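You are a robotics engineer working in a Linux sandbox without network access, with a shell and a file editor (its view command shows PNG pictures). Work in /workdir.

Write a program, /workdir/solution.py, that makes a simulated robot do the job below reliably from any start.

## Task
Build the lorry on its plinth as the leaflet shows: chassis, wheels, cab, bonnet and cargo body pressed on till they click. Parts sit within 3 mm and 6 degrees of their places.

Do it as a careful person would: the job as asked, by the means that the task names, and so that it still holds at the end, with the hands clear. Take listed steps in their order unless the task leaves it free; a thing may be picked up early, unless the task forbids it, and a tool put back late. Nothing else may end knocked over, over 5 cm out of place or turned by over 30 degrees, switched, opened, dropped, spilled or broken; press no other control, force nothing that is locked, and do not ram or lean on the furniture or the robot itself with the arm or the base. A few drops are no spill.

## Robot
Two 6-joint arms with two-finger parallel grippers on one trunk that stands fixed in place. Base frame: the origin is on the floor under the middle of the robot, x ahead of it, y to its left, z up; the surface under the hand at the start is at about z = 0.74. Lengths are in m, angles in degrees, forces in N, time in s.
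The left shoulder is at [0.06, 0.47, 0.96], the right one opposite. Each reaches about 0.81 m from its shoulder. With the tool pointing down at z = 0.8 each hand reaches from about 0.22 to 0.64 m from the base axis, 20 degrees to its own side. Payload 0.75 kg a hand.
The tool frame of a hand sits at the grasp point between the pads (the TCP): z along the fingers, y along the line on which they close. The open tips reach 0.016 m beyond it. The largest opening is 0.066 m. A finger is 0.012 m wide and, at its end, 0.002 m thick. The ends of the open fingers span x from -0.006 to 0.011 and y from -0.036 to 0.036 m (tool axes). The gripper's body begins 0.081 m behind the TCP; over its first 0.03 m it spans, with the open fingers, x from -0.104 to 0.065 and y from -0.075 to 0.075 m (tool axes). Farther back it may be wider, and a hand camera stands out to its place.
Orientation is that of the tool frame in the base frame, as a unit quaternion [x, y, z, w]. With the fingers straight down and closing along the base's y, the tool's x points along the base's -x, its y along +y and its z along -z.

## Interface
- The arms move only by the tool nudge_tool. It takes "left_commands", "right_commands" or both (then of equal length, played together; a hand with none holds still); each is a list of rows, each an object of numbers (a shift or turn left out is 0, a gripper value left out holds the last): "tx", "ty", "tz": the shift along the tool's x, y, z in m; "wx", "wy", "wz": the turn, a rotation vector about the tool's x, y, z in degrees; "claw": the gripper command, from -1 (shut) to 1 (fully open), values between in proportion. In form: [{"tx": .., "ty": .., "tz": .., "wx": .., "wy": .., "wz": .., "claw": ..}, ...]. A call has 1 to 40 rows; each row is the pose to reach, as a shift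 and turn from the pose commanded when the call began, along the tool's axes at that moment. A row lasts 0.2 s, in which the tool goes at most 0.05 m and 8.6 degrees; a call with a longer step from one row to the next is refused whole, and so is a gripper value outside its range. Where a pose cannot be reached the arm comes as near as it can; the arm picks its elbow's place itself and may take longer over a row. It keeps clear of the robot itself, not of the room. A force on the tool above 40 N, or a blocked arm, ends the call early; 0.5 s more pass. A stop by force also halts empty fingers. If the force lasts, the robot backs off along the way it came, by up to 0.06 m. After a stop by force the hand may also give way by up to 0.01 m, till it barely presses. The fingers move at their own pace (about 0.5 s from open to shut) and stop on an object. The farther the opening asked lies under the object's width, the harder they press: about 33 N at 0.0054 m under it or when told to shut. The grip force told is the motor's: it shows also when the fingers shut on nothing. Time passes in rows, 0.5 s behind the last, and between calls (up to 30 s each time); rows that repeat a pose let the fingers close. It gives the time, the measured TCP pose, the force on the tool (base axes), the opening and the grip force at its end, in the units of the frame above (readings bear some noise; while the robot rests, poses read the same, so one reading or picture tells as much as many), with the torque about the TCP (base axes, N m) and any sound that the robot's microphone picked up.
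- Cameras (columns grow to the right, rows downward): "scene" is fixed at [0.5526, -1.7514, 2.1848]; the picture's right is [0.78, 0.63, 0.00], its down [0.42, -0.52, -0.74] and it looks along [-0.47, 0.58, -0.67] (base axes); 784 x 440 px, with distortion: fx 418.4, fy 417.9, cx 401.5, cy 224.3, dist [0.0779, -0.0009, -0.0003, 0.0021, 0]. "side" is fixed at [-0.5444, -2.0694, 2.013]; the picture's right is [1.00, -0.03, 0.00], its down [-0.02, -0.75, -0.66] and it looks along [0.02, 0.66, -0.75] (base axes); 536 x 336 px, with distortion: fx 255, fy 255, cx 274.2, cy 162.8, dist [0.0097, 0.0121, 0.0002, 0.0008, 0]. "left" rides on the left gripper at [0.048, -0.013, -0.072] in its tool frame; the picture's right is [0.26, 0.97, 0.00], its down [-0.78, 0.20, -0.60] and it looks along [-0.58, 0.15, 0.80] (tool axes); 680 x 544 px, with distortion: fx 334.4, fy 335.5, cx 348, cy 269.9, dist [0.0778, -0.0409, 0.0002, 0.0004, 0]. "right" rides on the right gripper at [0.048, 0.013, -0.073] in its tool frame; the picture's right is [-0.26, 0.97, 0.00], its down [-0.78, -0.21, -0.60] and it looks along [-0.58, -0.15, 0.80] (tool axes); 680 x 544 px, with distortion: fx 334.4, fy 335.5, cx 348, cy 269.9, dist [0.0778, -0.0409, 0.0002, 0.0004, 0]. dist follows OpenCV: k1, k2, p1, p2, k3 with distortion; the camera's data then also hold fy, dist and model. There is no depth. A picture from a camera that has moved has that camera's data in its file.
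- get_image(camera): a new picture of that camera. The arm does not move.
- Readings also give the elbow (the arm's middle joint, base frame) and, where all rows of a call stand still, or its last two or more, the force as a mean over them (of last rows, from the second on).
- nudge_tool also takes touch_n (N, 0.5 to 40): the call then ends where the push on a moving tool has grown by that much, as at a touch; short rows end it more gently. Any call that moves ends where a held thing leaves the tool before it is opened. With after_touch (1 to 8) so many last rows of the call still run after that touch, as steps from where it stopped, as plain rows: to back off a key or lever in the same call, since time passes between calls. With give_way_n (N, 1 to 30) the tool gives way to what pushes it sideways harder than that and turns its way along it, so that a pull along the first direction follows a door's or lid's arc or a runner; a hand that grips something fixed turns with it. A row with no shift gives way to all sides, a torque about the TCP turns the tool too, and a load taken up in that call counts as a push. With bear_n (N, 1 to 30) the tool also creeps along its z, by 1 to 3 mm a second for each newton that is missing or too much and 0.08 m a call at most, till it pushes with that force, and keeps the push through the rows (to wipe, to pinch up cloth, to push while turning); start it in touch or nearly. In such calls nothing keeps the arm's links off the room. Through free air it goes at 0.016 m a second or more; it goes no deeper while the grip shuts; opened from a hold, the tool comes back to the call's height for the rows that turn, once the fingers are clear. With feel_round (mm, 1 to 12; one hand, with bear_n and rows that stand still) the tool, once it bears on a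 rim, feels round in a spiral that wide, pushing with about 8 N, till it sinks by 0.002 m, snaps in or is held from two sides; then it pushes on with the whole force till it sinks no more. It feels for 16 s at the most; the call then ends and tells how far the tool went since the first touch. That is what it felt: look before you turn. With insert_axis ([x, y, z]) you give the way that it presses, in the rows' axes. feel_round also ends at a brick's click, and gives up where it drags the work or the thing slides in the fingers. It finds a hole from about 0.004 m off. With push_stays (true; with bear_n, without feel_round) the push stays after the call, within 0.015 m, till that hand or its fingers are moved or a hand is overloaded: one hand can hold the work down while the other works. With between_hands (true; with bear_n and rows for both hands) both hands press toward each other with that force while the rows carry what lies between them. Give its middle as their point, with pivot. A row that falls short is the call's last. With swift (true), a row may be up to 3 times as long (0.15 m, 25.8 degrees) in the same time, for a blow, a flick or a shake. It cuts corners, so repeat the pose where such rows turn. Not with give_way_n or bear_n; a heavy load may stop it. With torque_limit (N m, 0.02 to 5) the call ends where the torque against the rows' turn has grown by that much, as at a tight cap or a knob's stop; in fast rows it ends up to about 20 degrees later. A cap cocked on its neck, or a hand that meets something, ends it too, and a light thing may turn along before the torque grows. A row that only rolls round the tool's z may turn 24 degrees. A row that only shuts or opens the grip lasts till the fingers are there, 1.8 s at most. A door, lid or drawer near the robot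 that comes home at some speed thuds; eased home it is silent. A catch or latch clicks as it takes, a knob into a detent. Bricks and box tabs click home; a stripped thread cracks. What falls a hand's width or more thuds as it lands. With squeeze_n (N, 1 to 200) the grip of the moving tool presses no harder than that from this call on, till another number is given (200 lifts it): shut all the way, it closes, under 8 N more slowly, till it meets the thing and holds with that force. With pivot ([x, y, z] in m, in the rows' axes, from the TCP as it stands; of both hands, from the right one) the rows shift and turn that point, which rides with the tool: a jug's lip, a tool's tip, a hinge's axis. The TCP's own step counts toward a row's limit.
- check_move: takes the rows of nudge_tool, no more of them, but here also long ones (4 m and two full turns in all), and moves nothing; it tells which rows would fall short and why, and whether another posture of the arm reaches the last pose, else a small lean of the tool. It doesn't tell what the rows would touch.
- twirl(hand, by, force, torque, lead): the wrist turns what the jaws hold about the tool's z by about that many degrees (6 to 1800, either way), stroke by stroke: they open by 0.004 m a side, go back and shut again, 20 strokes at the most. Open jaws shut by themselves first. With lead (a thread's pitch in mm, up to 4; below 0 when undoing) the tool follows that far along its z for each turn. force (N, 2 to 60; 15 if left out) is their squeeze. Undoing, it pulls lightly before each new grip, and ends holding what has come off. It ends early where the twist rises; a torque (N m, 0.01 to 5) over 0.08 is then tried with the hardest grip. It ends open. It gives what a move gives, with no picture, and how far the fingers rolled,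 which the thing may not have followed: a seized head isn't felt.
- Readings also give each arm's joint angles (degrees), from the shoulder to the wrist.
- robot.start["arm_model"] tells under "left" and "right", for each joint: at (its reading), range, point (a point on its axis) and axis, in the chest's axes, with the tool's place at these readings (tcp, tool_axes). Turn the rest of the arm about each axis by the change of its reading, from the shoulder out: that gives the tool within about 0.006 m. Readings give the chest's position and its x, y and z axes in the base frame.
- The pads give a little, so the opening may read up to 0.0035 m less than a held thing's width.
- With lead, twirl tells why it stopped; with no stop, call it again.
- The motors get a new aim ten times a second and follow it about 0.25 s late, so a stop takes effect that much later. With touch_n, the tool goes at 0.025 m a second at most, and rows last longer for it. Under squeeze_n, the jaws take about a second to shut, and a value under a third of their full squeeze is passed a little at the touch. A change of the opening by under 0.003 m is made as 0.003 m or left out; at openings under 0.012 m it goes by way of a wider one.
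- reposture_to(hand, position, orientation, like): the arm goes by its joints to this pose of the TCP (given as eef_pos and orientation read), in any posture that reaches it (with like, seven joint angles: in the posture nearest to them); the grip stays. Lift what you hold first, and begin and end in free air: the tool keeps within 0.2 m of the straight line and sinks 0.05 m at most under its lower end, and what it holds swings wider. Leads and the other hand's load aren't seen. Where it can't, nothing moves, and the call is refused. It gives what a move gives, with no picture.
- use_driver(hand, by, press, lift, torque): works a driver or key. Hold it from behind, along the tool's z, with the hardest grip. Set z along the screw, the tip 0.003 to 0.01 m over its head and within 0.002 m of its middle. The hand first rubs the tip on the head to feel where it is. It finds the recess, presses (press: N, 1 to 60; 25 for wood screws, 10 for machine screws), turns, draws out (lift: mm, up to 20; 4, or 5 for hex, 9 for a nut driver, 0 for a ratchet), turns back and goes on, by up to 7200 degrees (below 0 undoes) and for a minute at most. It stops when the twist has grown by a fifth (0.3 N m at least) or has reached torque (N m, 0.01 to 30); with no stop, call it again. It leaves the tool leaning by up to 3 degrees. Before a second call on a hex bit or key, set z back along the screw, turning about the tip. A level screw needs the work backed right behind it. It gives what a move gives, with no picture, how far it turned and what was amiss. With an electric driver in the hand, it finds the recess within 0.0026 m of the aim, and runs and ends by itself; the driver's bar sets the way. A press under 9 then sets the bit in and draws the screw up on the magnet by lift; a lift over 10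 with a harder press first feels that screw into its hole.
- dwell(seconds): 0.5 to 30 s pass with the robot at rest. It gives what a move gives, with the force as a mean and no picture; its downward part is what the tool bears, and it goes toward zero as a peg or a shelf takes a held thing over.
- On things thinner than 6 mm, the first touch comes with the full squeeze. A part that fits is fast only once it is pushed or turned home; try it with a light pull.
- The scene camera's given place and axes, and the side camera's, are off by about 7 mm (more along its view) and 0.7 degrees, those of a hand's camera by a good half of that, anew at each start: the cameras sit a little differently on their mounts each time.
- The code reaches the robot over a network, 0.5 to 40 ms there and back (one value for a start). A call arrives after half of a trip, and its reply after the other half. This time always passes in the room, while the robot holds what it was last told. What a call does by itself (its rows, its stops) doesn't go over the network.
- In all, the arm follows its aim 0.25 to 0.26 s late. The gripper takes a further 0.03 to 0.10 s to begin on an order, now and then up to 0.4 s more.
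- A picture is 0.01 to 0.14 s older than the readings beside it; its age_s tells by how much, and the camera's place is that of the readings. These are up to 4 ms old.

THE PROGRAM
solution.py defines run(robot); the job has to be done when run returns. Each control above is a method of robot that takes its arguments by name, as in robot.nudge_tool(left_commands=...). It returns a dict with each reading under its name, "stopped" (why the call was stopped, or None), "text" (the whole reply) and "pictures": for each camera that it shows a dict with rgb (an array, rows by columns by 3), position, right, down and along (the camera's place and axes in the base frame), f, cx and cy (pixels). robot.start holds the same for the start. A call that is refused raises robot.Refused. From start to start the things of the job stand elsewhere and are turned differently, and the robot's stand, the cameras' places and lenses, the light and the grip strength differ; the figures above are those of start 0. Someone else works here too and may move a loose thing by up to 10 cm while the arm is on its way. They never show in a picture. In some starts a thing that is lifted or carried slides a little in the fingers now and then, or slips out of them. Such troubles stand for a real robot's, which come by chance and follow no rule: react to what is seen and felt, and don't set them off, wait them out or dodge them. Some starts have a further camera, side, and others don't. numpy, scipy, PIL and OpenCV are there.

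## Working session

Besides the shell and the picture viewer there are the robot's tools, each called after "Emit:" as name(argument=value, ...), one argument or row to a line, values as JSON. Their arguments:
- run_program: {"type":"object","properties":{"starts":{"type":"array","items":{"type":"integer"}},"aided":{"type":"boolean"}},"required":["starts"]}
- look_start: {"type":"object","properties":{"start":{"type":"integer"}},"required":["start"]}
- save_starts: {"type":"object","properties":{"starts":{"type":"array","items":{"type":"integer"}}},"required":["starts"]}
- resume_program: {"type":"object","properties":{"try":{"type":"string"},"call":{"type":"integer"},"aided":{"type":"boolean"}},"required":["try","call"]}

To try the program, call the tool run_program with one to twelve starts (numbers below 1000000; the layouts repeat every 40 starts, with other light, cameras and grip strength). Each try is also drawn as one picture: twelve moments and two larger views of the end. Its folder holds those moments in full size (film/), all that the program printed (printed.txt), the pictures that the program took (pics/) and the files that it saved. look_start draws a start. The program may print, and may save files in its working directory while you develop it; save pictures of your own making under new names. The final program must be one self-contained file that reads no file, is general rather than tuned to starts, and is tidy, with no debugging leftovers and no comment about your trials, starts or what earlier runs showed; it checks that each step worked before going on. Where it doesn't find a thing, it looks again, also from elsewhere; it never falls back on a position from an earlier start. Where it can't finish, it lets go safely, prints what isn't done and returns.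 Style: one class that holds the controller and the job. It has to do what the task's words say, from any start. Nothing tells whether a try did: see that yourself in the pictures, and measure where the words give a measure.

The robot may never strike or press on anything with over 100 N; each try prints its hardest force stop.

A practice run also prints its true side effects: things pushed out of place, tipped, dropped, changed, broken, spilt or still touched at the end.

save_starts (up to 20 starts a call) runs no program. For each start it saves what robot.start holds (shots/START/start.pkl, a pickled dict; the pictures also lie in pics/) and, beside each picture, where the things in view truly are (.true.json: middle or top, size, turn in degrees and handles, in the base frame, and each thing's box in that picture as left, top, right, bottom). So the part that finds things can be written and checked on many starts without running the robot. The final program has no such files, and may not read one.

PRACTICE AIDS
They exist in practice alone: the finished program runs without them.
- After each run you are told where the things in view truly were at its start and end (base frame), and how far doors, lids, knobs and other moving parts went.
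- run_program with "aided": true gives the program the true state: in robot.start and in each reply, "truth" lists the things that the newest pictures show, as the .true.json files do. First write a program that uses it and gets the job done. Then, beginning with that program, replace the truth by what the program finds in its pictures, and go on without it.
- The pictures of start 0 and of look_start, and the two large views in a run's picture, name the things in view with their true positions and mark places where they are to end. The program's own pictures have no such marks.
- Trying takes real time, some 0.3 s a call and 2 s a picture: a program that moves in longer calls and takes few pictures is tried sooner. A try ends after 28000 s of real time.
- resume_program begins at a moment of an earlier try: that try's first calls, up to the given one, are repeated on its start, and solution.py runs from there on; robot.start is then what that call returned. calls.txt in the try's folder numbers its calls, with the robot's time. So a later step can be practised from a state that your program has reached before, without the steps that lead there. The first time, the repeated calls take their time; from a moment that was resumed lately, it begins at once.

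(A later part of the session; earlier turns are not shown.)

```bash
cd /workdir && sed -n 340,700p src/i_job.py
```

```text
        costs = self.awkwardness(arm, stops @ inverse(body.T), Z * LIFT) + 30 * (np.arange(len(stops)) == 0)
        costs -= 60 * (stops[:, 2, :3] @ ups.T).max(1) + stops[:, 2, 2]
        order = np.argsort(costs)[:min(np.isfinite(costs).sum(), 400)]
        stops = stops[order] if len(order) else self.fail('no place to put the ' + body.kind)
        tools, opening = stops @ inverse(body.T), opening_for(arm.grip, 0.002)
        gaps = [self.room(arm, self.joints(arm, tools @ pose(-Z * back)), opening, self.obstacles([body]))
                for back in (0, 0.02, HOVER)]
        self.set_down(arm, stops[np.minimum(np.min(gaps, 0), 0.001).argmax()])
        body.sure = False

    # ------------------------------------------------------------ the job

    def aim(self, index, arm, twin, level):
        """The tool's pose with the held part so far above its place, and in the middle of any passage there."""
        _, pegs, *shift = np.array(PASSAGES.get(index, (0,) * 4)) / 1000
        offset = np.r_[np.multiply(shift, level > pegs + 0.0041), level]
        return self.place(index) @ pose(offset) @ twin @ inverse(arm.held.T)

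    def height(self, index):
        return apply(inverse(self.place(index)), self.where(self.parts[index])[:3, 3])[2]

    def hover(self, index, arm, twin):
        """Brings the held part over its place, wherever the plinth now is; returns the arms that watch it."""
        for _ in range(2):
            tool = self.aim(index, arm, twin, STEPS[index][3] / 1000 + 0.015)
            hovers = self.joints(arm, pose(np.outer([0, 0.01, 0.025, 0.045, 0.06], Z)) @ tool)
            gaps = self.room(arm, hovers, arm.width, self.obstacles([arm.held]), 0.006, arm.held)
            self.travel(arm, hovers[np.argmax(gaps - (joint_room(hovers) < -2))])
            self.inspect([arm])
            eyes = self.watch(arm, self.carrier(index), self.aim(index, arm, twin, 0))
            self.inspect(eyes, 0.5)
            if self.plinth.score > 0.35:
                return eyes
            self.find_slab(self.plinth)
        self.fail('the plinth is not where it was')

    def line_up(self, index, eyes, twin, level):
        """Brings the held part to just above a level over its place."""
        arm = eyes[0]
        self.check_grip(arm, [self.aim(index, arm, twin, level * share) for share in (0, 0.5, 1)])
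        free = self.settle(arm, self.aim(index, arm, twin, level + 0.004), 0.001)
        self.observe(eyes, FINE_FIT, [arm.held] if arm.held.score > 0.3 else [])
        self.note('before', gap(self.place(index) @ twin, self.where(arm.held)))  # dev
        if not free or arm.held.score < 0.17:
            self.fail('the ' + arm.held.kind + ' has caught on something')
        self.settle(arm, self.aim(index, arm, twin, level + 0.004), 0.0015)

    def lower(self, index, eyes, twin):
        """Takes the held part down any passage and then onto its pegs or into its slot, or till it clicks."""
        arm, body, snaps = eyes[0], self.parts[index], self.snaps
        depth, slack = STEPS[index][3] / 1000, 0.002 * (index in CLICKS)
        end, pegs, *shift = np.array(PASSAGES.get(index, (0, STEPS[index][3]))) / 1000
        stages = [(depth, end, (0.004,) * 3), (pegs, slack, (0.0025, 0.0035, max(pegs - slack - 0.003, 0.0035)))]
        for top, level, tolerances in stages[not end:]:
            for go, tolerance in enumerate(tolerances):
                if go or top == depth or any(shift):
                    self.line_up(index, eyes, twin, top)
                up = self.place(index)[:3, 2]
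                self.creep(arm, self.aim(index, arm, twin, level), body.T[:3, 3], -up, top - level)
                self.inspect(eyes, 0.5)
                self.note('crept', gap(self.place(index) @ twin, self.where(body)))  # dev
                body.clicked = index in CLICKS and self.snaps > snaps
                if body.clicked:
                    return
                if self.height(index) < level + tolerance:
                    break
                back = pose(up * (top + 0.006 - self.height(index)))
                self.follow(arm, self.line(arm, back @ self.tool(arm)), 0.2, learn=False)
                self.inspect(eyes)
            else:
                self.fail('the ' + body.kind + ' does not go down')
        if slack and self.misfit(index)[2] > 4:
            self.follow(arm, self.line(arm, self.aim(index, arm, twin, self.height(index))), 0.2, learn=False)

    def press_home(self, index, eyes=()):
        """Presses a part on till it clicks: in the grip of the first of some hands, or else with a fingertip."""
        body, up = self.parts[index], self.place(index)[:3, 2]
        arms, helper = self.arms, None
        if body.kind == 'wheel':
            arms = eyes[:1] or [self.left if up[1] > 0 else self.right]
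            eyes, helper = eyes[:1], self.other(arms[0])
            if not eyes:
                self.park(arms[0])
            self.poke([helper], self.bracing(index), Z, BRACE_FORCES)
        snaps = self.snaps
        if eyes:
            self.push(eyes[0], -up, body.T[:3, 3], CLICK_FORCES[:-2])
            self.relax(eyes[0], -up * 4)
            self.inspect(eyes)
            self.let_go(eyes, self.carrier(index))
        else:
            points = apply(self.where(body), np.array(CLICKS[index]) / 1000)
            points = points[clearance(self.items(), pose(points), np.zeros((1, 3)), 0.0, 0.01) < 0.003]
            body.presses += 1
            costs = np.roll(2 * np.arange(len(points)), body.presses - 1)
            arm = self.poke(arms, list(zip(points, costs)), up, CLICK_FORCES)
            self.withdraw(arm, up)
            self.shake(body, 1, 1)
            self.shake(self.plinth, *SLIDE / 5)
            self.observe([arm], WIDE_FIT, [self.plinth])
        body.clicked |= self.snaps > snaps
        if helper:
            self.withdraw(helper, Z)
            self.park(helper)

    def press_again(self):
        """Presses clicked parts on again while one was heard to spring off, those nearest the fingers then first."""
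        def distance(index):
            body = self.parts[index]
            return cKDTree(apply(self.where(body), body.form.points)).query(self.sprung)[0].min()

        def all_home():
            return self.snaps - self.pops >= len(clicked)

        clicked = [index for index in CLICKS if self.parts[index].clicked]
        suspects = [] if all_home() else sorted(clicked, key=distance)
        suspects = [index for index in suspects if self.parts[index].kind != 'wheel' or distance(index) < 0.035]
        for index in suspects * 2:
            if not all_home():  # dev
                self.note(f'again {index}')  # dev
            self.persist(lambda: self.press_home(index), all_home, 1)
        self.undone += [] if all_home() else ['pressing home a part that sprang off']
        self.pops = self.snaps - len(clicked)

    def insert(self, index, grasp):
        arm, body = grasp.arm, self.parts[index]
        eyes = self.hover(index, arm, grasp.end)
        self.lower(index, eyes, grasp.end)
        central = np.linalg.norm(apply(inverse(body.T), PINCH_POINT)[:2]) < 0.012
        if central and index in CLICKS and not body.clicked and (
                body.kind != 'wheel' or self.best_poke([self.other(arm)], self.bracing(index), Z)):
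            self.press_home(index, eyes)
        else:
            self.let_go(eyes, self.carrier(index))

    def seated(self, index, slack=0.0):
        aside, height, angle = self.misfit(index)
        return self.parts[index].score > 0.25 and aside < 0.0022 and abs(height) < 0.002 + slack and angle < 4.5

    def confirm(self, index):
        """Checks a part that was let go at its place, from more sides if it looks wrong, and gets its click."""
        body, slack = self.parts[index], 0.004 * (index in CLICKS)
        for attempt in range(3):
            self.press_again()
            if not body.clicked and not self.seated(index, slack):
                if self.plinth.score < GOOD_FIT:
                    self.find_slab(self.plinth)
                self.doubt(body, 3, 5)
                self.look_round(self.middle(body), 0.2)
            if attempt == 2 or not slack or body.clicked or not self.seated(index, slack):
                break
            self.press_home(index)
        self.note(f'result {np.round(np.array(self.misfit(index)) * [1e3, 1e3, 1], 1)} score {body.score:.2f} click {body.clicked}')  # dev
        if not body.clicked and not self.seated(index, -slack / 4):
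            body.found = body.sure = body.score > 0.35
            body.refused = body.found
            self.fail('the ' + body.kind + ' is not seated')
        body.T, body.fitted = inverse(self.where(body.parent)) @ self.place(index), True
        self.doubt(body, 0.4, (0.6, 0.6, 1))

    def station(self, index):
        """Where to tow the plinth before a step, so that it is in reach but well on the table; None if it may stay."""
        def stretch(T):
            return np.linalg.norm(apply(T, X * 0.085)[:2] - [0.06, 0.47])

        here, home, (limit, overhang) = self.plinth.T, self.plinth.home, TOWS.get(index, (0, 0))
        if index not in TOWS or stretch(here) < limit and here[0, 3] > NEAREST_STATION - 0.01:
            return None
        x = max(self.table[1][0, 3] - overhang, NEAREST_STATION)
        stations = [pose((x, home[1, 3] + aside, TABLE), turn(Z, yaw))
                    for aside in np.arange(-3, 9) * 0.005 for yaw in (-4, 0, 4)
                    if np.hypot(max(x - home[0, 3], 0), abs(aside) - SIDEWAYS * max(home[0, 3] - x, 0)) < 0.028]
        stations.sort(key=lambda T: max(stretch(T), limit - 0.015) + abs(T[1, 3] - home[1, 3]) / 10 + abs(T[1, 0]) / 20)
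        ways = [(len(parts), k) for k, T in enumerate(stations) if (parts := self.blockers(self.plinth, T)) is not None]
        station = stations[min(ways)[1]] if ways else here
        return station if np.linalg.norm(apply(station, X * 0.085) - apply(here, X * 0.085)) > 0.008 else None

    def draw_mat(self, parts):
        """Draws the right mat nearer if one of these parts lies on it out of reach; tells whether it did."""
        mat = self.mats[1]

        def reach(body, shift):
            grasps = body.form.grasps
            tools = pose(shift) @ body.T @ grasps.twins @ grasps.tools[:, None]
            return min((self.awkwardness(arm, tools, Z * LIFT).min(1) + grasps.costs).min() for arm in self.arms)

        parts = [body for body in self.riders(mat)[1:] if body in parts]
        for shift in np.outer([0, 0.04, 0.06, 0.08], -X):
            parts = [body for body in parts if reach(body, shift) > AWKWARD - 1]
            if not parts:
                break
        goal = pose(shift) @ mat.T
        if shift.any() and goal[0, 3] > mat.home[0, 3] - 0.1 and self.blockers(mat, goal) is not None:
            self.shove(mat, goal)
            return True
        return False

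    def dislodge(self, body):
        """Pushes a part that no hand can grasp to where it lies more freely."""
        T, middle, options = self.where(body), self.middle(body), []
        points, others = apply(T, body.form.points[body.form.lottery < 0.25]), self.obstacles([body])
        middle[2] = min(middle[2], points[:, 2].min() + 0.008)
        for way in about(Z, np.arange(0, 360, 30)) @ X:
            point = middle + way * (cast([(body.form, T)], middle - way * 0.2, way[None]).t[0] - 0.2)
            gaps = clearance(others, pose(np.outer(np.arange(7), way) / 100 + Z * 0.004), points, 0.0, 0.002)
            for count in (3, 6):
                shift = pose(way * count / 100)
                goal = apply(shift, middle)
                clear = gaps[:count + 1].min() > gaps[0] - 0.002 and goal[0] > self.table[1][0, 3] - 0.17
                if clear and np.isfinite(point).all():
                    ratings = self.both_ratings(body, shift @ T, Z * LIFT, PICK_PLAY)
                    remoteness = 10 + 20 * np.hypot(goal[0] - 0.35, abs(goal[1]) - 0.3)
                    options.append((min(remoteness, *[rating.costs.min() for rating in ratings]), point, way, shift))
        for _, point, way, shift in sorted(options, key=lambda option: option[0]):
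            for arm in self.arms[::1 if point[1] > 0 else -1]:
                cost, tool = self.fingertip_pose(arm, point, -way, [body], shift)
                if np.isfinite(cost):
                    self.make_way(arm)
                    self.touch(arm, tool, -way)
                    body.T, body.found, body.sure = shift @ body.T, False, False
                    self.follow(arm, self.line(arm, shift @ self.tool(arm)), 0.2, learn=False)
                    return self.withdraw(arm, -way)
        self.fail('no way to grasp the ' + body.kind)

    def fit(self, index):
        """One go at a step: it ends with the part fitted, or lying better for the next go."""
        body = self.parts[index]
        if not self.plinth.sure:
            self.find_slab(self.plinth)
        for mat in self.mats:
            if mat.seen > 200 and mat.score < 0.2:
                self.find_slab(mat, self.riders(mat))
        for part in self.loose():
            if part.score < 0.12:
                part.found = part.sure = False
                self.locate(part)
        if not body.sure:
            self.locate(body)
        if self.seated(index, 0.004 * (index in CLICKS)) and not body.refused:
            self.attach(body, self.carrier(index))
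            return self.confirm(index)
        goal = self.place(index)
        out = goal[:3, 2] * (STEPS[index][3] / 1000 + 0.015)
        aside, height, _ = self.misfit(index)
        lift = out if aside < 0.008 and abs(height) < np.linalg.norm(out) else Z * LIFT
        starts = self.both_ratings(body, self.where(body), lift, PICK_PLAY)
        ends = self.both_ratings(body, goal, out, DROP_PLAY)
        grasp = self.plan(body, starts, ends)
        self.note(f'plan {grasp.arm.name} {grasp.cost:.1f} regrasp {grasp.stop is not None} hands {bool(grasp.onward) + bool(grasp.onward and grasp.onward.onward)}', gap(np.eye(4), grasp.tool))  # dev
        if not np.isfinite(grasp.cost):
            body.sure = False
            if all(np.isinf(rating.costs).all() for rating in ends):
                self.fail('the place of the ' + body.kind + ' is out of reach')
            return self.draw_mat([body]) or self.dislodge(body)
        self.take(body, grasp, lift)
        while grasp.onward:
            grasp = grasp.onward
            self.hand_over(body, grasp)
        if grasp.stop is not None:
            return self.set_down(grasp.arm, grasp.stop @ grasp.end)
        self.insert(index, grasp)
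        self.confirm(index)

    def recover(self):
        """After a setback: frees the hands, puts down what they hold and takes them out of the way."""
        for arm in self.arms:
            if arm.held and not self.holding(arm):
                arm.held.found = arm.held.sure = False
                self.attach(arm.held, None)
            if np.abs(arm.q - PARK).max() > 4:
                with suppress(RuntimeError):
                    self.relax(arm)
                    self.back_off(arm)
        for arm in sorted(self.arms, key=lambda arm: bool(arm.held)):
            self.park(arm)
            if arm.held:
                self.set_aside(arm)
                self.park(arm)

    def attempt(self, action):
        """Tells whether an action went without a setback."""
        try:
            action()
        except (RuntimeError, ValueError, self.robot.Refused) as setback:
            self.setback(setback)  # dev
            print('Setback:', setback)
            return False
        return True

    def persist(self, action, done, goes):
        """Repeats an action, recovering from its setbacks, until it is done or the goes are used up."""
        for _ in range(goes):
            if done() or not (self.attempt(action) or any(self.attempt(self.recover) for _ in range(3))):
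                break
        return done()

    @staticmethod
    def at_home(slab, within=0.03):
        return np.linalg.norm(gap(slab.home, slab.T)[:3]) < within

    def assemble(self):
        """Goes through the leaflet's steps for as long as they work."""
        self.persist(lambda: self.draw_mat(self.parts), lambda: self.mats[1].slid, 2)
        for index, body in enumerate(self.parts):
            if self.skips(index):  # dev
                continue  # dev
            self.tag = f'{index} {body.kind}'  # dev
            self.persist(lambda: self.tow(self.station(index)), lambda: self.station(index) is None, 2)
            if not self.persist(lambda: self.fit(index), lambda: body.fitted, 8):
                break
        self.tag = 'end'  # dev

    def build(self):
        """The whole job; prints what is left undone."""
        if not self.persist(self.survey, lambda: self.plinth and self.plinth.home is not None, 2):
            return print('Not done: the plinth and the parts were not found.')
        self.assemble()
        self.undone += [f'step {index + 1} ({body.kind})' for index, body in enumerate(self.parts) if not body.fitted]
        mat = self.mats[1]
        for slab, action in ((self.plinth, self.push_back), (mat, lambda: self.shove(mat, mat.home))):
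            if slab.slid:
                self.persist(action, lambda: self.at_home(slab) or gap(slab.T, slab.home)[0] < 0.012, 3)
                self.undone += [] if self.at_home(slab, 0.048) else ['putting back the ' + slab.kind]
        self.press_again()
        self.persist(self.recover, lambda: False, 1)
        print('Not done: ' + ', '.join(self.undone) if self.undone else 'The lorry is built.')
```

```bash
cd /workdir && cat src/b_parts.py
```

```text
# ---------------------------------------------------------------- the kit (millimetres; x to the lorry's rear, z up)

# Log brightness and two log colour ratios of each paint, and how much light and shade spread them.
PALETTE = dict(
    mat=(4.5, -0.33, -0.02, 0.45, 0.07, 0.08), wood=(5.1, 0.10, -0.31, 0.35, 0.06, 0.08),
    slate=(4.8, -0.04, 0.03, 0.4, 0.06, 0.07), brass=(4.2, 0.21, -1.05, 0.6, 0.12, 0.35),
    steel=(5.1, -0.02, -0.05, 0.6, 0.08, 0.1), black=(4.25, -0.045, 0.0, 0.45, 0.07, 0.08),
    hole=(3.5, -0.08, -0.06, 0.45, 0.15, 0.25), tan=(4.95, 0.16, -0.51, 0.45, 0.07, 0.1),
    floor=(4.35, 0.21, -0.56, 0.45, 0.07, 0.12), glass=(4.8, -0.2, 0.13, 0.45, 0.07, 0.12),
    red=(4.6, 0.83, -0.5, 0.45, 0.2, 0.16), grey=(5.0, -0.07, 0.02, 0.4, 0.06, 0.07),
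    iron=(4.55, -0.08, 0.01, 0.45, 0.07, 0.08), leather=(4.3, 0.37, -0.46, 0.45, 0.1, 0.12),
    olive=(4.35, -0.085, -0.42, 0.45, 0.06, 0.12), blue=(4.35, -0.41, 0.57, 0.62, 0.15, 0.18),
    cream=(5.35, 0.02, -0.14, 0.35, 0.06, 0.08), amber=(4.85, 0.42, -0.73, 0.45, 0.2, 0.28),
    stand=(4.45, 0.16, -0.52, 0.5, 0.08, 0.13), tyre=(3.95, -0.02, -0.01, 0.45, 0.07, 0.08),
    grille=(4.0, -0.05, -0.18, 0.55, 0.14, 0.2), finger=(3.8, 0.0, -0.02, 0.5, 0.07, 0.09))
PAINTS = list(PALETTE)
TONES, SPREADS = np.array(list(PALETTE.values()), np.float32).reshape(-1, 2, 3).transpose(1, 0, 2)


def span(half, middle=0.0):
    return middle - half, middle + half


def peg(at, radius, low, high, paint):
    return [rod('z', at, radius, low, high - 1.5, paint), rod('z', at, radius, high - 1.5, high, paint, radius - 0.8)]


def hole(at, radius, level):
    return rod('z', at, radius, level - 0.02, level + 0.02, 'hole')


def bevelled(a, b, top, bottom=0.01):
    """The outline of a rectangle with its upper and lower corners cut."""
    return [(a[0] + bottom, b[0]), (a[1] - bottom, b[0]), (a[1], b[0] + bottom), (a[1], b[1] - top),
            (a[1] - top, b[1]), (a[0] + top, b[1]), (a[0], b[1] - top), (a[0], b[0] + bottom)]


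def mat_solids(side):
    """A parts mat with its wheel cradles and, on the right, the slotted holders."""
    solids = [prism('z', bevelled(span(165), span(165), 4.7, 4.7), 0, 8, 'mat')]
    for offset in (-1, 1):
        solids += [box(span(21, x), span(1.9, 128.2 * side + 11.7 * offset), (8, 25.4), 'stand') for x in CRADLES]
        solids += [box(span(2.8, x + 5.8 * offset), span(30, -18), (8, 16.7), 'stand') for x in HOLDERS if side < 0]
    return solids


def furniture_solids():
    """From the left mat's middle: the table, the leaflet and the shirt at its back, and the wall at its side."""
    leaflet = prism('y', [(215, 0), (400, 0), (400, 275), (350, 275)], -1100, 325, 'cream')
    return ([box((-205, 450), (-1100, 325), (-30, 0), 'wood')],
            [leaflet, box((192, 400), (-50, 200), (0, 85), 'cream')],
            [box((-700, 450), (325, 600), (0, 900), 'cream')])


def kit_solids():
    """The plinth and each kind of part."""
    kit = {'plinth': [box(span(155), span(72), (0, 11.7), 'slate')]}
    for x, radius in ((-34.8, 4.7), (40.4, 3.3)):
        kit['plinth'] += [rod('z', (x, 0), 10.7, 11.7, 16.3, 'brass', 8), rod('z', (x, 0), 7.9, 16.3, 48, 'brass')]
        kit['plinth'] += peg((x, 0), radius, 48, 57, 'steel')
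    kit['chassis'] = [
        box((-138.4, 144), span(19.9), (14.2, 24), 'black'), box((-144, -138.4), span(43.7), (14.8, 22.8), 'black'),
        hole((-33, 0), 5.2, 24), hole((42, 0), 3.7, 24)]
    for x in (-98.1, 87.4):
        kit['chassis'] += [prism('y', bevelled(span(7, x), span(7, 7.6), 3.5, 3.5), -30.3, 30.3, 'black'),
                           rod('y', (x, 7.6), 3.3, -44.2, 44.2, 'steel')]
    for x, y, radius in ((-130.3, 12, 2.8), (-130.3, -12, 2.8), (-106.2, 0, 3.3), (-82.1, 0, 2.3), (-47.9, 0, 3.3),
                         (-11.9, 0, 2.3), (13.1, 12, 2.8), (13.1, -12, 2.8), (62.1, 0, 3.3), (122.2, 0, 2.3)):
        kit['chassis'].append(rod('z', (x, y), radius, 24, 32, 'black', radius - 0.4))
    kit['wheel'] = [
        rod('z', (0, 0), 25.9, -6.6, 6.6, 'tyre'), rod('z', (0, 0), 15.2, 9, 9.15, 'tan'), hole((0, 0), 4, -9.1),
        *mirrored([rod('z', (0, 0), 25.9, 6.6, 9.1, 'tyre', 23)], 'z')]
    kit['radiator'] = [
        prism('x', bevelled(span(22), (0, 44.2), 6.1), -6.1, 6.1, 'tan'), rod('z', (0, 0), 2.9, 44, 46.8, 'steel'),
        box(span(6.12), span(18), (6.6, 37.3), 'grille')]
    kit['engine'] = [
        box(span(21.9), span(12.9), (0, 24.1), 'iron'), box((-20.1, 7.8), span(9), (24.1, 30.3), 'red'),
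        rod('z', (15.3, 0), 6, 24.1, 35, 'black')]
    kit['cab'] = [
        box(span(29.9), span(45.9), (0, 8.8), 'tan'), box((-20.9, 26.6), span(43.1), (1, 8.9), 'floor'),
        box((-30, -20.9), span(46), (0.1, 43.9), 'tan'), box((26.6, 30), span(46), (0.1, 72), 'tan'),
        box((-27.7, -23.3), span(42.3), (43, 43.92), 'floor'), box((26.58, 30.02), span(22), (50.1, 64.1), 'black'),
        hole((-18.8, 0), 3.4, 8.9), hole((17, 0), 2.5, 8.9), rod('z', (-11.8, -20.9), 2.4, 8.9, 18, 'black')]
    kit['cab'] += mirrored([
        box(span(29), (43.1, 46.05), (0.1, 35.9), 'tan'), box((18.3, 29.9), (38.1, 45.9), (0.1, 71.9), 'tan'),
        rod('z', (23.6, 40.1), 2.4, 71.9, 79, 'tan'), rod('z', (11.8, 14.8), 2, 8.9, 17.5, 'floor'),
        rod('z', (11.8, 26.8), 2, 8.9, 17.5, 'floor')])
    kit['bonnet'] = [prism('x', bevelled(span(23.4), (43.7, 50), 6.2), -28.3, 35.3, 'tan')] + mirrored([
        box((-28.3, 35.3), (20.4, 23.4), (0, 43.7), 'tan'), box((-28.2, 35.2), (17, 20.4), (6, 43.7), 'tan'),
        rod('x', (40, 27.7), 5.2, -21.9, -15, 'black', 3), rod('x', (40, 27.7), 5, -22.2, -21.9, 'steel')])
    for (x0, z0), (x1, z1) in (((-35, 12.2), (-23, 22.2)), ((-23, 22.2), (19.1, 22.2)), ((19.1, 22.2), (35.2, 7.1))):
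        wing = [(x0, z0), (x1, z1), (x1, z1 - 2.5), (x0, z0 - 2.5)]
        kit['bonnet'] += mirrored([prism('y', wing, 23.4, 52.1, 'black')])
    rim = rod('y', (9.65, 37), 1.9, 0, 0, 'black')[0]
    kit['steering'] = [
        rod('z', (0, 0), 7.45, 0, 3, 'black'), rod('z', (0, 0), 7.45, 3, 5, 'black', 4.9),
        rod('z', (0, 0), 4.9, 5, 33.5, 'black'), rod('z', (0, 0), 4, 33.5, 36.1, 'black'),
        *[(rim @ turn(Z, angle), rim @ turn(Z, angle + 22.5), 'black') for angle in np.arange(0, 360, 22.5)]]
    kit['seat'] = [
        box(span(12), span(12.7), (0, 9.7), 'black'),
        prism('y', bevelled(span(12), (9.7, 15.5), 2), -13, 13, 'leather'),
        prism('y', bevelled((5.1, 12), (13, 44), 1.9), -12.2, 12.2, 'leather')]
    kit['windscreen'] = [
        box(span(2), span(42), (0, 38), 'tan'), *mirrored([box(span(2.02), (1.7, 37.9), (15, 35.1), 'glass')])]
    arch = [(-46, 0), (46, 0), (46, 8.2), (42.3, 11.6), (15.1, 13.6), (-15.1, 13.6), (-42.3, 11.6), (-46, 8.2)]
    kit['roof'] = [prism('x', arch, -29, 29, 'cream')]
    kit['roof'] += [box((-28.2, -22.2), span(2.9, y), (12.6, 16), 'amber') for y in (-13, 0, 13)]
    kit['tank'] = [
        box(span(8.6), span(18.9), (0, 10), 'black'),
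        prism('y', bevelled(span(9.9), (9.4, 31), 3.7, 3.7), -28, 28, 'grey'),
        *mirrored([prism('y', bevelled(span(10.1), (9.2, 31.2), 3.8, 3.8), 15.5, 18.6, 'black')])]
    kit['cargo'] = [
        box(span(60), span(49.9), (12.3, 15.9), 'olive'), box((-60.01, -56.1), span(50.01), (12.3, 48), 'olive'),
        box(span(48), span(20), (0, 12.3), 'olive'), *peg((20, 0), 3.4, 15.9, 29.2, 'steel')]
    kit['cargo'] += mirrored([
        box(span(59.9), (46.4, 50), (12.3, 40.1), 'olive'), box((49, 51.9), (42.2, 46.4), (15.9, 40), 'olive'),
        box((56.7, 59.8), (42.2, 46.4), (15.9, 40), 'olive'), *peg((-35, 22), 3.6, 15.9, 26.1, 'olive')])
    kit['drum'] = [
        rod('z', (0, 0), 13.9, 0.05, 42.15, 'blue'), *[rod('z', (0, 0), 14.5, z, z + 0.8, 'blue') for z in (0, 41.4)]]
    kit['tailgate'] = [
        box(span(2), span(46), (0, 26), 'olive'), *mirrored([box(span(2.02), (27.9, 38.2), (17.4, 23.4), 'red')])]
    return kit


CRADLES, HOLDERS = (-118.1, -28), (98.3, 140.3)
ROUND = ('wheel', 'steering', 'drum')
REVERSIBLE = ('radiator', 'windscreen', 'tank', 'tailgate')
# The steps that end with a click, each with the places, on its part or on what that carries, to press it home.
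CLICKS = {0: ((3, 0, 24), (30, 0, 24), (13.1, 0, 55), (29.1, 0, 72)), 8: ((3, 0, 50),),
          7: ((0, 0, 8.9), (9, 0, 8.9), (-9, 12, 8.9), (0.5, 0, 85.6)),
          15: ((0, 0, 15.9), (-18, 0, 15.9), (3, 0, 34.2)), **dict.fromkeys((1, 2, 3, 4), ((0, 0, 9.1),))}
# The steps whose parts first go down a narrow passage: its lower end, the pegs' depth and the shift to its middle.
PASSAGES = {8: (10, 6, 0, 0), 9: (15, 9, 5, 0), 10: (13, 9, 1.1, 5), 11: (13, 9, -1.5, -4), 14: (14, 8, 5, 0)}

# The leaflet's steps: part, its place on the plinth, its turn about x there, and the depth to which it engages.
STEPS = [('chassis', (-1.7, 0, 33.8), 0, 9),
         ('wheel', (-99.8, 41.1, 41.4), -90, 12.2), ('wheel', (85.7, 41.1, 41.4), -90, 12.2),
         ('wheel', (-99.8, -41.1, 41.4), 90, 12.2), ('wheel', (85.7, -41.1, 41.4), 90, 12.2),
         ('radiator', (-132, 0, 57.8), 0, 8), ('engine', (-95.9, 0, 57.8), 0, 8), ('cab', (-30.7, 0, 57.8), 0, 8),
         ('bonnet', (-96.8, 0, 51.8), 0, 50), ('steering', (-42.5, -20.9, 66.7), 0, 36),
         ('seat', (-18.9, -20.8, 66.7), 0, 63), ('seat', (-18.9, 20.8, 66.7), 0, 63),
         ('windscreen', (-56.2, 0, 91.8), 0, 10), ('roof', (-30.2, 0, 129.8), 0, 7),
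         ('tank', (11.4, 0, 57.8), 0, 14), ('cargo', (85.4, 0, 57.8), 0, 8),
         ('drum', (50.4, 22, 73.7), 0, 10), ('drum', (50.4, -22, 73.7), 0, 10), ('wheel', (105.4, 0, 82.8), 0, 13),
         ('tailgate', (139.7, 0, 73.7), 0, 24)]
# For each step, the step whose part carries it; -1 is the plinth.
CARRIERS = [-1] + [0] * 8 + [7] * 5 + [0] * 2 + [15] * 4
ON_RIGHT_MAT = (3, 4, 12, 13, 15, 16, 17, 18, 19)
FINDING_ORDER = (1, 2, 3, 4, 12, 19, 0, 7, 8, 15, 13, 18, 16, 17, 14, 6, 5, 10, 11, 9)
# The steps whose parts come in a cradle or holder: the place on the mat and the turn about x.
STANDS = {1: ((-118.1, 128.2, 34), -90), 2: ((-28, 128.2, 34), -90), 3: ((-118.1, -128.2, 34), 90),
          4: ((-28, -128.2, 34), 90), 12: ((140.3, -18, 8), 0), 19: ((98.3, -18, 8), 0)}

# Where each part can be pinched: the point between the fingertips, the closing axis, the width and a cost.
PINCHES = dict(
    chassis=[((x, 0, 18), Y, 39.8, abs(x + 4) / 20) for x in (-24, -4, 16)],
    wheel=[((0, 0, 0), Y, 51.8, 0), ((0, 0, 2), Y, 51.8, 0.5), ((0, 17, 0), Z, 18.2, 3)],
    radiator=[((0, 0, 30), X, 12.2, 0), ((0, 0, 28), Y, 44, 0.3), ((0, 0, 12), X, 12.2, 1), ((0, 0, 12), Y, 44, 1.3)],
    engine=[((0, 0, 15), Y, 25.8, 0), ((0, 0, 15), X, 43.8, 0.3)],
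    cab=[((0, 0, 35), X, 60, 0), ((-25.5, 0, 34), X, 9.1, 0.6), ((28.3, 0, 62), X, 3.4, 1.5)]
    + [((0, y, 34), X, 60, 2) for y in (-32, 32)] + [((x, y, 29), Y, 3, 1.5) for x in (-2, 8) for y in (-44.5, 44.5)]
    + [((x, y, 18), Z, 35.9, 2.5) for x in (-11, -3) for y in (-45, 45)],
    bonnet=[((4, 0, 35), Y, 46.8, 0)] + [((x, 0, 46.8), Z, 6.3, 3) for x in (-21, 28)],
    steering=[((0, 0, 35.5), Y, 23.2, 0), ((0, 0, 20), Y, 9.8, 1), ((0, 0, 12), Y, 9.8, 1.5)],
    seat=[((7.5, 0, 38), Y, 24.4, 0), ((4.5, 0, 39), Y, 24.4, 0.4), ((0, 0, 9), Y, 26, 0.5),
          ((8.5, 0, 33), X, 6.9, 0.5), ((0, 0, 7), X, 24, 0.5)],
    windscreen=[((0, y, 29), X, 4, abs(y) / 40) for y in (-24, 0, 24)]
    + [((x, y, 19), Z, 38, 1) for x in (-2.3, 2.3) for y in (-16, 16)],
    roof=[((0, y, 6.5), X, 58, abs(y) / 30) for y in (-20, 0, 20)],
    tank=[((x, 0, 21), Y, 56, abs(x) / 10) for x in (-7, -3, 0, 3, 7)] + [((0, 0, 21), X, 19.8, 0)],
    cargo=[((-58, y, 37), X, 3.9, 0.2 + abs(y) / 40) for y in (-20, 0, 20)] + [((0, 0, 5), Y, 40, 2)]
    + [((x, y, 29), Y, 3.6, abs(x) / 40) for x in (-25, 0, 25) for y in (-48.2, 48.2)],
    drum=[((0, 0, 30), Y, 28, 0), ((0, 0, 21), Y, 28, 0.3), ((0, 0, 11), Y, 28, 1), ((0, 6, 21.3), Z, 42.6, 2)],
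    tailgate=[((0, y, 19), X, 4, abs(y) / 40) for y in (-20, 0, 20)]
    + [((x, y, 13), Z, 26, 1) for x in (-2.3, 2.3) for y in (-18, 18)])
```

```bash
cd /workdir && cat src/g_move.py
```

```text
    # ------------------------------------------------------------ moving

    def play(self, tracks):
        """Sends (arm, commanded poses) tracks in step; tells whether they ran to their end."""
        length = max(len(poses) for _, poses in tracks)
        for begin in range(0, length, 40):
            rows, ends = {}, []
            for arm, poses in tracks:
                poses = [poses[min(k, len(poses) - 1)] for k in range(begin, min(begin + 40, length))]
                shifts = [gap(arm.command, T) * ([1] * 3 + [180 / np.pi] * 3) for T in poses]
                rows[arm.name + '_commands'] = [
                    dict(zip(('tx', 'ty', 'tz', 'wx', 'wy', 'wz'), map(float, v)), claw=arm.claw) for v in shifts]
                ends.append(poses[-1])
            self.read(self.robot.nudge_tool(**rows))
            text, stopped = self.reply['text'], self.reply['stopped']
            for (arm, _), end in zip(tracks, ends):
                arm.command = arm.reading if stopped else end
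                arm.adrift |= bool(stopped) or 'out of reach' in text
            if stopped:
                return False
        return True

    def drive(self, tracks):
        """Plays tracks that have to run to their end."""
        if not self.play([(arm, self.bridged(arm.command, poses)) for arm, poses in tracks]):
            raise RuntimeError(self.reply['stopped'])

    def lead(self, arm, q, drift):
        """How far the command has to lead soft joints that drift up (1), down (-1) or not at all."""
        sag = np.array([[[0, 0.85, 0.2, 0.2, 0.2, 0]], [[0, 0.3, 0.2, 0.2, 0.2, 0]]]) * gravity_load(arm.side, q)
        falling, rising = arm.lag[:, None] - sag
        return (rising + falling) / 2 + drift * (rising - falling) / 2

    def track(self, arm, waypoints, pace, force=np.zeros(3)):
        """Commanded poses that take the readings through the waypoints, and the joints' drift at the end."""
        path = [arm.q]
        for q in waypoints:
            tools = forward(arm.side, np.linspace(path[-1], q, 9)).tool
            strides = np.linalg.norm(np.reshape([gap(A, B) for A, B in zip(tools, tools[1:])], (-1, 2, 3)), axis=2)
            path += list(np.linspace(path[-1], q, int(8 * (strides / [0.032, 0.11]).max() / pace) + 2)[1:])
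        drifts = [np.zeros(6)]
        for change in np.diff(path, axis=0):
            drifts.append(np.clip(drifts[-1] + change / 0.1, -1, 1))
        path, drifts = np.array(path[1:] + path[-1:] * 2), np.array(drifts[1:] + drifts[-1:] + drifts[:1])
        commands = path + self.lead(arm, path, drifts) + give(arm.side, path, force, TIP_CORNERS.mean(0))
        return forward(arm.side, commands).tool, drifts[-2]

    @staticmethod
    def bridged(start, poses):
        """The poses, with others in between wherever a row would be too long."""
        rows = [start]
        for T in poses:
            last, v = rows[-1], gap(rows[-1], T)
            count = int(max(np.linalg.norm(v[:3]) / 0.048, np.linalg.norm(v[3:]) / 0.145)) + 1
            rows += [last @ step(v * k / count) for k in range(1, count + 1)]
        return rows[1:]

    def follow(self, arm, waypoints, pace=1.0, learn=True):
        poses, drift = self.track(arm, waypoints, pace)
        self.drive([(arm, poses)])
        if learn:
            arm.lag += 0.3 * np.clip(waypoints[-1] - arm.q, -0.4, 0.4) * np.array([drift == -1, drift == 1])

    def line(self, arm, T):
        """Waypoints of the straight way to T, as far as the arm reaches."""
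        start = self.tool(arm)
        v = gap(start, T)
        count = int(np.linalg.norm(v[:3]) / 0.012) + 1
        q = self.joints(arm, np.array([start @ step(v * k / count) for k in range(1, count + 1)]))
        return list(q[np.cumprod(joint_room(q) > -4) > 0]) or [arm.q]

    def settle(self, arm, T, within):
        """Goes straight to a pose nearby, and corrects until the readings agree; tells whether the way was free.

        Small corrections spare the shoulder, which sticks the most."""
        way, least = unit(gap(self.tool(arm), T)[:3]), np.inf
        for rounds in range(6):
            error, change = gap(self.tool(arm), T), self.joints(arm, T) - arm.q
            off, turned = np.linalg.norm(error.reshape(2, 3), axis=1)
            least = min(least, np.linalg.norm(error[:3] - way * min(error[:3] @ way, 0)))
            if off < within and turned < 0.018 or rounds > (2 if least > BLOCKED else 4):
                break
            if rounds and abs(change[1]) < 0.6:
                rates = point_rates(arm.side, arm.q, PINCH_POINT) * np.repeat([1, 0.06], 3)[:, None]
                self.follow(arm, [arm.q + np.linalg.lstsq(rates * (np.arange(6) != 1), rates @ change, None)[0]], 0.4)
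            else:
                self.follow(arm, self.line(arm, T), 0.4)
        return least < BLOCKED

    def open_to(self, arm, width):
        arm.claw = float(np.clip(2 * width / FULL_OPENING - 1, -1, 1))
        self.drive([(arm, [arm.command] * 2)])

    def park(self, arm):
        """Takes an arm out of the way; there, an absolute move makes its commanded pose known again."""
        if arm.command is not None and np.abs(arm.q - PARK).max() > 4:
            self.travel(arm, PARK)
        if arm.adrift:
            arm.command, arm.adrift = forward(arm.side, PARK).tool, False
            self.read(self.robot.reposture_to(
                hand=arm.name, position=arm.command[:3, 3].tolist(), like=np.insert(PARK, 2, 0).tolist(),
                orientation=Rotation.from_matrix(arm.command[:3, :3]).as_quat().tolist()))

    def exert(self, arm, T, force, point):
        """Pushes with a point of the tool, so that the tool keeps the pose T for all that its joints give."""
        q = self.joints(arm, T)[None]
        bend = give(arm.side, q, force, point)
        command = forward(arm.side, q + bend + self.lead(arm, q, np.clip(bend / 0.2, -1, 1))).tool[0]
        self.drive([(arm, [arm.command @ step(gap(arm.command, command) / 2), command, command])])

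    def push(self, arm, way, point, forces):
        """Pushes along a way, harder and harder, till it clicks or gives way; level pushes slant down, never up."""
        start, extra, sounds = self.tool(arm), np.zeros(3), self.snaps + self.pops
        slanted = way - Z * 0.25 * (1 + way[2])
        for force in forces:
            shift = self.tool(arm)[:3, 3] - start[:3, 3]
            if self.snaps + self.pops > sounds or np.linalg.norm(shift) > 0.008:
                break
            self.exert(arm, pose(way * (shift @ way)) @ start, slanted * force + extra, point)
            extra = np.clip(extra + 0.6 * np.clip(slanted * force + arm.force, -5, 5), -10, (10, 10, -10 * way[2]))

    def lean(self, arm, degrees):
        """Sets the joints' aims so far from where they would rest."""
        q = arm.q[None]
        way = gap(arm.command, forward(arm.side, q + self.lead(arm, q, 0) + degrees).tool[0])
        shares = np.linspace(0, 1, int(np.linalg.norm(way[:3]) / 0.012) + 2)[1:]
        self.drive([(arm, [arm.command @ step(way * share) for share in shares])])

    def relax(self, arm, force=np.zeros(3)):
        self.lean(arm, give(arm.side, arm.q, force, PINCH_POINT))

    def band(self, arm):
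        """The middle and the half width of the leads within which an arm's joints stick."""
        middle, edge = self.lead(arm, np.array([arm.q] * 2), np.c_[0:2])
        return middle, 0.85 * (edge - middle)

    def steer(self, arm, point, wanted, bias):
        """The plain shift of the command that makes the sticking joints move a point as wanted, and their changes."""
        rates, (middle, half) = point_rates(arm.side, arm.q, point), self.band(arm)
        lead, shift = np.clip(joints_for(arm.side, arm.command) - arm.q - middle - bias, -half, half), np.zeros(3)
        for reach in (0.002, 0.001, 0.0005, 0.0002):
            shifts = shift + reach * self.scatter
            leads = lead + shifts @ np.linalg.inv(rates)[:, :3].T
            changes = leads - (1 - CREEPING) * np.clip(leads, -half, half)
            errors = (changes @ rates.T - np.r_[wanted, 0, 0, 0]) * np.repeat([1, 0.04], 3)
            k = ((errors ** 2).sum(1) + 0.01 * (shifts ** 2).sum(1)).argmin()
            shift = shifts[k]
        return shift, changes[k]

    def creep(self, arm, T, point, way, entry):
        """Edges a point of the tool along a way to where it is at T; where it catches, from entry on, it circles."""
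        heading = np.linalg.solve(point_rates(arm.side, arm.q, point), np.r_[way, 0, 0, 0])
        self.lean(arm, self.band(arm)[1] * np.clip(heading * 0.03, -0.8, 0.8))
        across, bias, offset, mark, stuck, free = np.linalg.svd(way[None])[2][1:], 0.0, 0.0, np.inf, 0, 0.0
        slack, sounds = (arm.command - arm.reading)[:3, 3], self.snaps + self.pops
        for _ in range(160):
            error, q = apply(T, point) - apply(self.tool(arm), point), arm.q
            left, lead, stuck = error @ way, (arm.command - arm.reading)[:3, 3] @ way, stuck + 1
            aside, clear, inside = error - way * left, left > entry + 0.002, left < entry - 0.003
            if left < mark - 0.0007:
                offset = -aside if stuck > 9 and not clear else offset
                free = lead if left > entry or mark > 1 else min(lead, free + 0.001)
                mark, stuck = left, 0
            angle = np.sqrt(5.5 * max(stuck - 7, 0)) * (not clear)
            self.trace(left, aside, (lead - free) * 1000, -arm.force @ way, stuck)  # dev
            arrived = left < (0.0015 if stuck > 3 else -0.001)
            blocked = angle > 15 or stuck > 15 and (clear or not entry)
            if arrived or blocked or self.snaps + self.pops > sounds:
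                break
            aside = aside + offset + np.array([np.cos(angle), np.sin(angle)]) @ across * angle * 0.00013
            ahead = 0.0014 if inside else 0.001 * np.clip(1.5 - np.linalg.norm(aside) / 0.001, 0.4, 1)
            shift, changes = self.steer(arm, point, aside * (0.25 if inside else 0.5) + way * ahead, bias)
            strain = across @ ((arm.command - arm.reading)[:3, 3] + shift - slack) @ across
            shift -= strain * (1 - LEADS[2] / max(np.linalg.norm(strain), LEADS[2]))
            shift -= way * max(lead + shift @ way - free - LEADS[not (clear or inside)] - 0.0001 * stuck, 0)
            self.drive([(arm, [pose(shift) @ arm.command])])
            bias = np.clip(bias + 0.3 * (changes - arm.q + q), -0.4, 0.4)
        self.drive([(arm, [pose(way * min(free - lead, 0)) @ arm.command])])

    # ------------------------------------------------------------ keeping clear

    def limbs(self, arm, q=None):
        """An arm's fingers, hand and forearm as obstacles."""
        q = arm.q if q is None else q
        chain = forward(arm.side, q + self.misreading(arm, q))
        along = Rotation.align_vectors([chain.points[3] - chain.points[2]], [Z])[0].as_matrix()
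        return self.fingers(chain.tool, arm.width) + [
            (self.forms['hand'], chain.tool), (self.forms['forearm'], pose(chain.points[2], along))]

    def obstacles(self, but=()):
        return self.furniture + [self.platform] + self.items(but)

    def hand_balls(self, width):
        """The hand as balls in the tool's axes; they grow with the distance from the fingertips."""
        finger = self.finger_skin + Y * width / 2
        points = np.vstack([finger, finger * [1, -1, 1], self.hand_skin])
        return points, np.interp(-points[:, 2], [0.0, 0.04, 0.1], [0, 0.002, 0.006])

    def room(self, arm, q, width, items, limit=0.008, load=None):
        """The least gap between the items and an arm, with the body that it holds, at each of many readings."""
        chain = forward(arm.side, q + self.misreading(arm, q))
        points, radii = self.hand_balls(width)
        if load:
            extra = apply(load.T, load.form.points[load.form.lottery < 0.25])
            points, radii = np.vstack([points, extra]), np.r_[radii, np.zeros(len(extra))]
        forearms = pose(chain.points[:, 2], chain.axes[:, 3, :, None] * -arm.side * Z)
        return np.minimum(clearance(items, chain.tool, points, radii, limit),
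                          clearance(items, forearms, np.linspace(0 * Z, FOREARM * Z, 8), 0.04, limit))

    def route(self, arm, q):
        """Waypoints of the lowest clear way to a reading, with the hand drawn back at its ends if need be; or none."""
        items, options = self.obstacles([arm.held]) + self.limbs(self.other(arm)), []
        for backs in ((0, 0), (0, 0.07), (0.07, 0), (0.07, 0.07)):
            ends = [self.joints(arm, self.tool(arm, end) @ pose(-Z * back)) if back else end
                    for end, back in zip((arm.q, q), backs)]
            if any(back and joint_room(end) < -3 for end, back in zip(ends, backs)):
                continue
            for height in (0, 0.05, 0.1, 0.16, 0.22):
                top = self.tool(arm, np.array(ends))[:, 2, 3].max() + height
                route = [arm.q, ends[0]] + [self.raised(arm, end, top) for end in ends if height] + [ends[1], q]
                route = route[:1] + [b for a, b in zip(route, route[1:]) if a is not b]
                path = np.vstack([np.linspace(a, b, int(np.abs(b - a).max() / 1.5) + 2)
                                  for a, b in zip(route, route[1:])])
                gaps = self.room(arm, path, arm.width, items, 0.025, arm.held)
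                tips = self.tool(arm, path)[:, :3, 3]
                wanted = np.minimum(*[gaps[k] - 0.002 + 0.15 * np.linalg.norm(tips - tips[k], axis=1) for k in (0, -1)])
                if gaps.min() > min(gaps[0], gaps[-1], 0.002) - 0.001:
                    options.append(((gaps - np.minimum(wanted, 0.024)).min(), route))
                    if options[-1][0] > 0:
                        break
            if options:
                return max(options, key=lambda option: option[0])[1][1:]
        return []

    def travel(self, arm, q):
        """Goes a clear way to a reading; if there is none, by way of the parking place or with the other arm parked."""
        route = self.route(arm, q)
        if not route:
            mover = self.other(arm) if q is PARK else arm
            self.follow(mover, self.route(mover, PARK) or self.fail('no clear way'))
        self.follow(arm, route or self.route(arm, q) or self.fail('no clear way'))

    def raised(self, arm, q, level):
        """A reading with the tool above where it is at q: straight up as far as it reaches, then from the shoulder."""
        T = self.tool(arm, q)
        for share in (1, 0.7, 0.4, 0):
            higher = self.joints(arm, pose(Z * share * (level - T[2, 3])) @ T)
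            if joint_room(higher) > -3 and np.abs(higher - q).max() < 50:
                break
        reach = np.hypot(T[0, 3] - 0.06, T[1, 3] - 0.47 * arm.side)
        return higher - np.eye(6)[1] * np.degrees((1 - share) * (level - T[2, 3]) / reach)

    def face(self, arm, target, sights, turned=0.0, avoid=()):
        """Makes the camera look at a point, by the cheapest sight that the arm can take; tells whether it could."""
        lens, tools, costs = arm.mount @ pose(rotation=turn(X, 16)), [], []
        for direction, distance, cost in sights:
            rolls = Rotation.align_vectors([direction], [Z])[0].as_matrix() @ about(Z, np.arange(0, 360, 15))
            tools += list(pose(target - direction * distance, rolls) @ inverse(lens))
            costs += [cost] * len(rolls)
        q = self.joints(arm, np.array(tools))
        costs = costs + 0.7 * np.abs(q[:, 3]) + 0.5 * np.abs(q[:, 5] - turned) + 1e4 * (joint_room(q) < 4)
        items = self.obstacles([arm.held]) + self.limbs(self.other(arm)) + list(avoid)
        for some in np.array_split(np.argsort(costs)[:(costs < 1e4).sum()], 20):
            clear = some[self.room(arm, q[some], arm.width, items, 0.03, arm.held) > 0.029] if len(some) else some
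            route = self.route(arm, q[clear[0]]) if len(clear) else []
            if route:
                self.follow(arm, route)
                return True
        return False

    def watch(self, holder, carrier, T):
        """Brings the free hand to where it sees a part go onto its carrier at T; returns the arms that see it."""
        arm, body, spot = self.other(holder), holder.held, (T @ holder.held.T)[:3, 3]
        marks = [apply(self.where(thing), thing.form.points) for thing in (body, carrier)]
        marks = [points[np.argsort(np.linalg.norm(points - spot, axis=1) * self.random.random(len(points)))[:120]]
                 for points in marks]
        items, own = self.items() + self.limbs(holder), unit(spot - (T @ holder.mount)[:3, 3])
        directions = [turn(Z, heading) @ turn(Y, dip) @ X for heading in range(0, 360, 20) for dip in (22, 36, 50)]
        merits = []
        for direction in directions:
            eye = spot - direction * 0.2
            shown = [(cast(items, eye, unit(points - eye)).t > np.linalg.norm(points - eye, axis=1) - 0.001).mean()
                     for points in marks]
            merits.append(np.sqrt(np.prod(np.add(shown, 0.01))) * (0.3 + np.linalg.norm(np.cross(direction, own))))
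        sights = [(direction, distance, 300 * (1 - merit / max(merits)) + 900 * distance)
                  for direction, merit in zip(directions, merits) for distance in (0.17, 0.21, 0.26, 0.32)]
        ahead = [limb for back in (0, HOVER) for limb in self.limbs(holder, self.joints(holder, T @ pose(-Z * back)))]
        self.open_freely(arm, FULL_OPENING)
        return [holder, arm] if self.face(arm, spot, sights, avoid=ahead) else [holder]

    def back_off(self, arm):
        """Draws the hand back along its fingers or upward, whichever is clearer."""
        T, items = self.tool(arm), self.obstacles([arm.held])
        ways = [self.line(arm, pose(way * HOVER) @ T) for way in (-T[:3, 2], unit(Z - T[:3, 2]), Z)]
        gaps = [self.room(arm, np.array(way), arm.width, items, 0.005, arm.held).min() + 5e-4 * len(way)
                for way in ways]
        self.follow(arm, ways[int(np.argmax(gaps))], 0.3, learn=False)

    def open_freely(self, arm, width):
        """Opens or shuts an empty hand, drawing it back first where the fingers lack room."""
        for _ in range(2):
            if self.room(arm, arm.q[None], width, self.obstacles())[0] < 0.005:
                self.back_off(arm)
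        self.open_to(arm, width)
```

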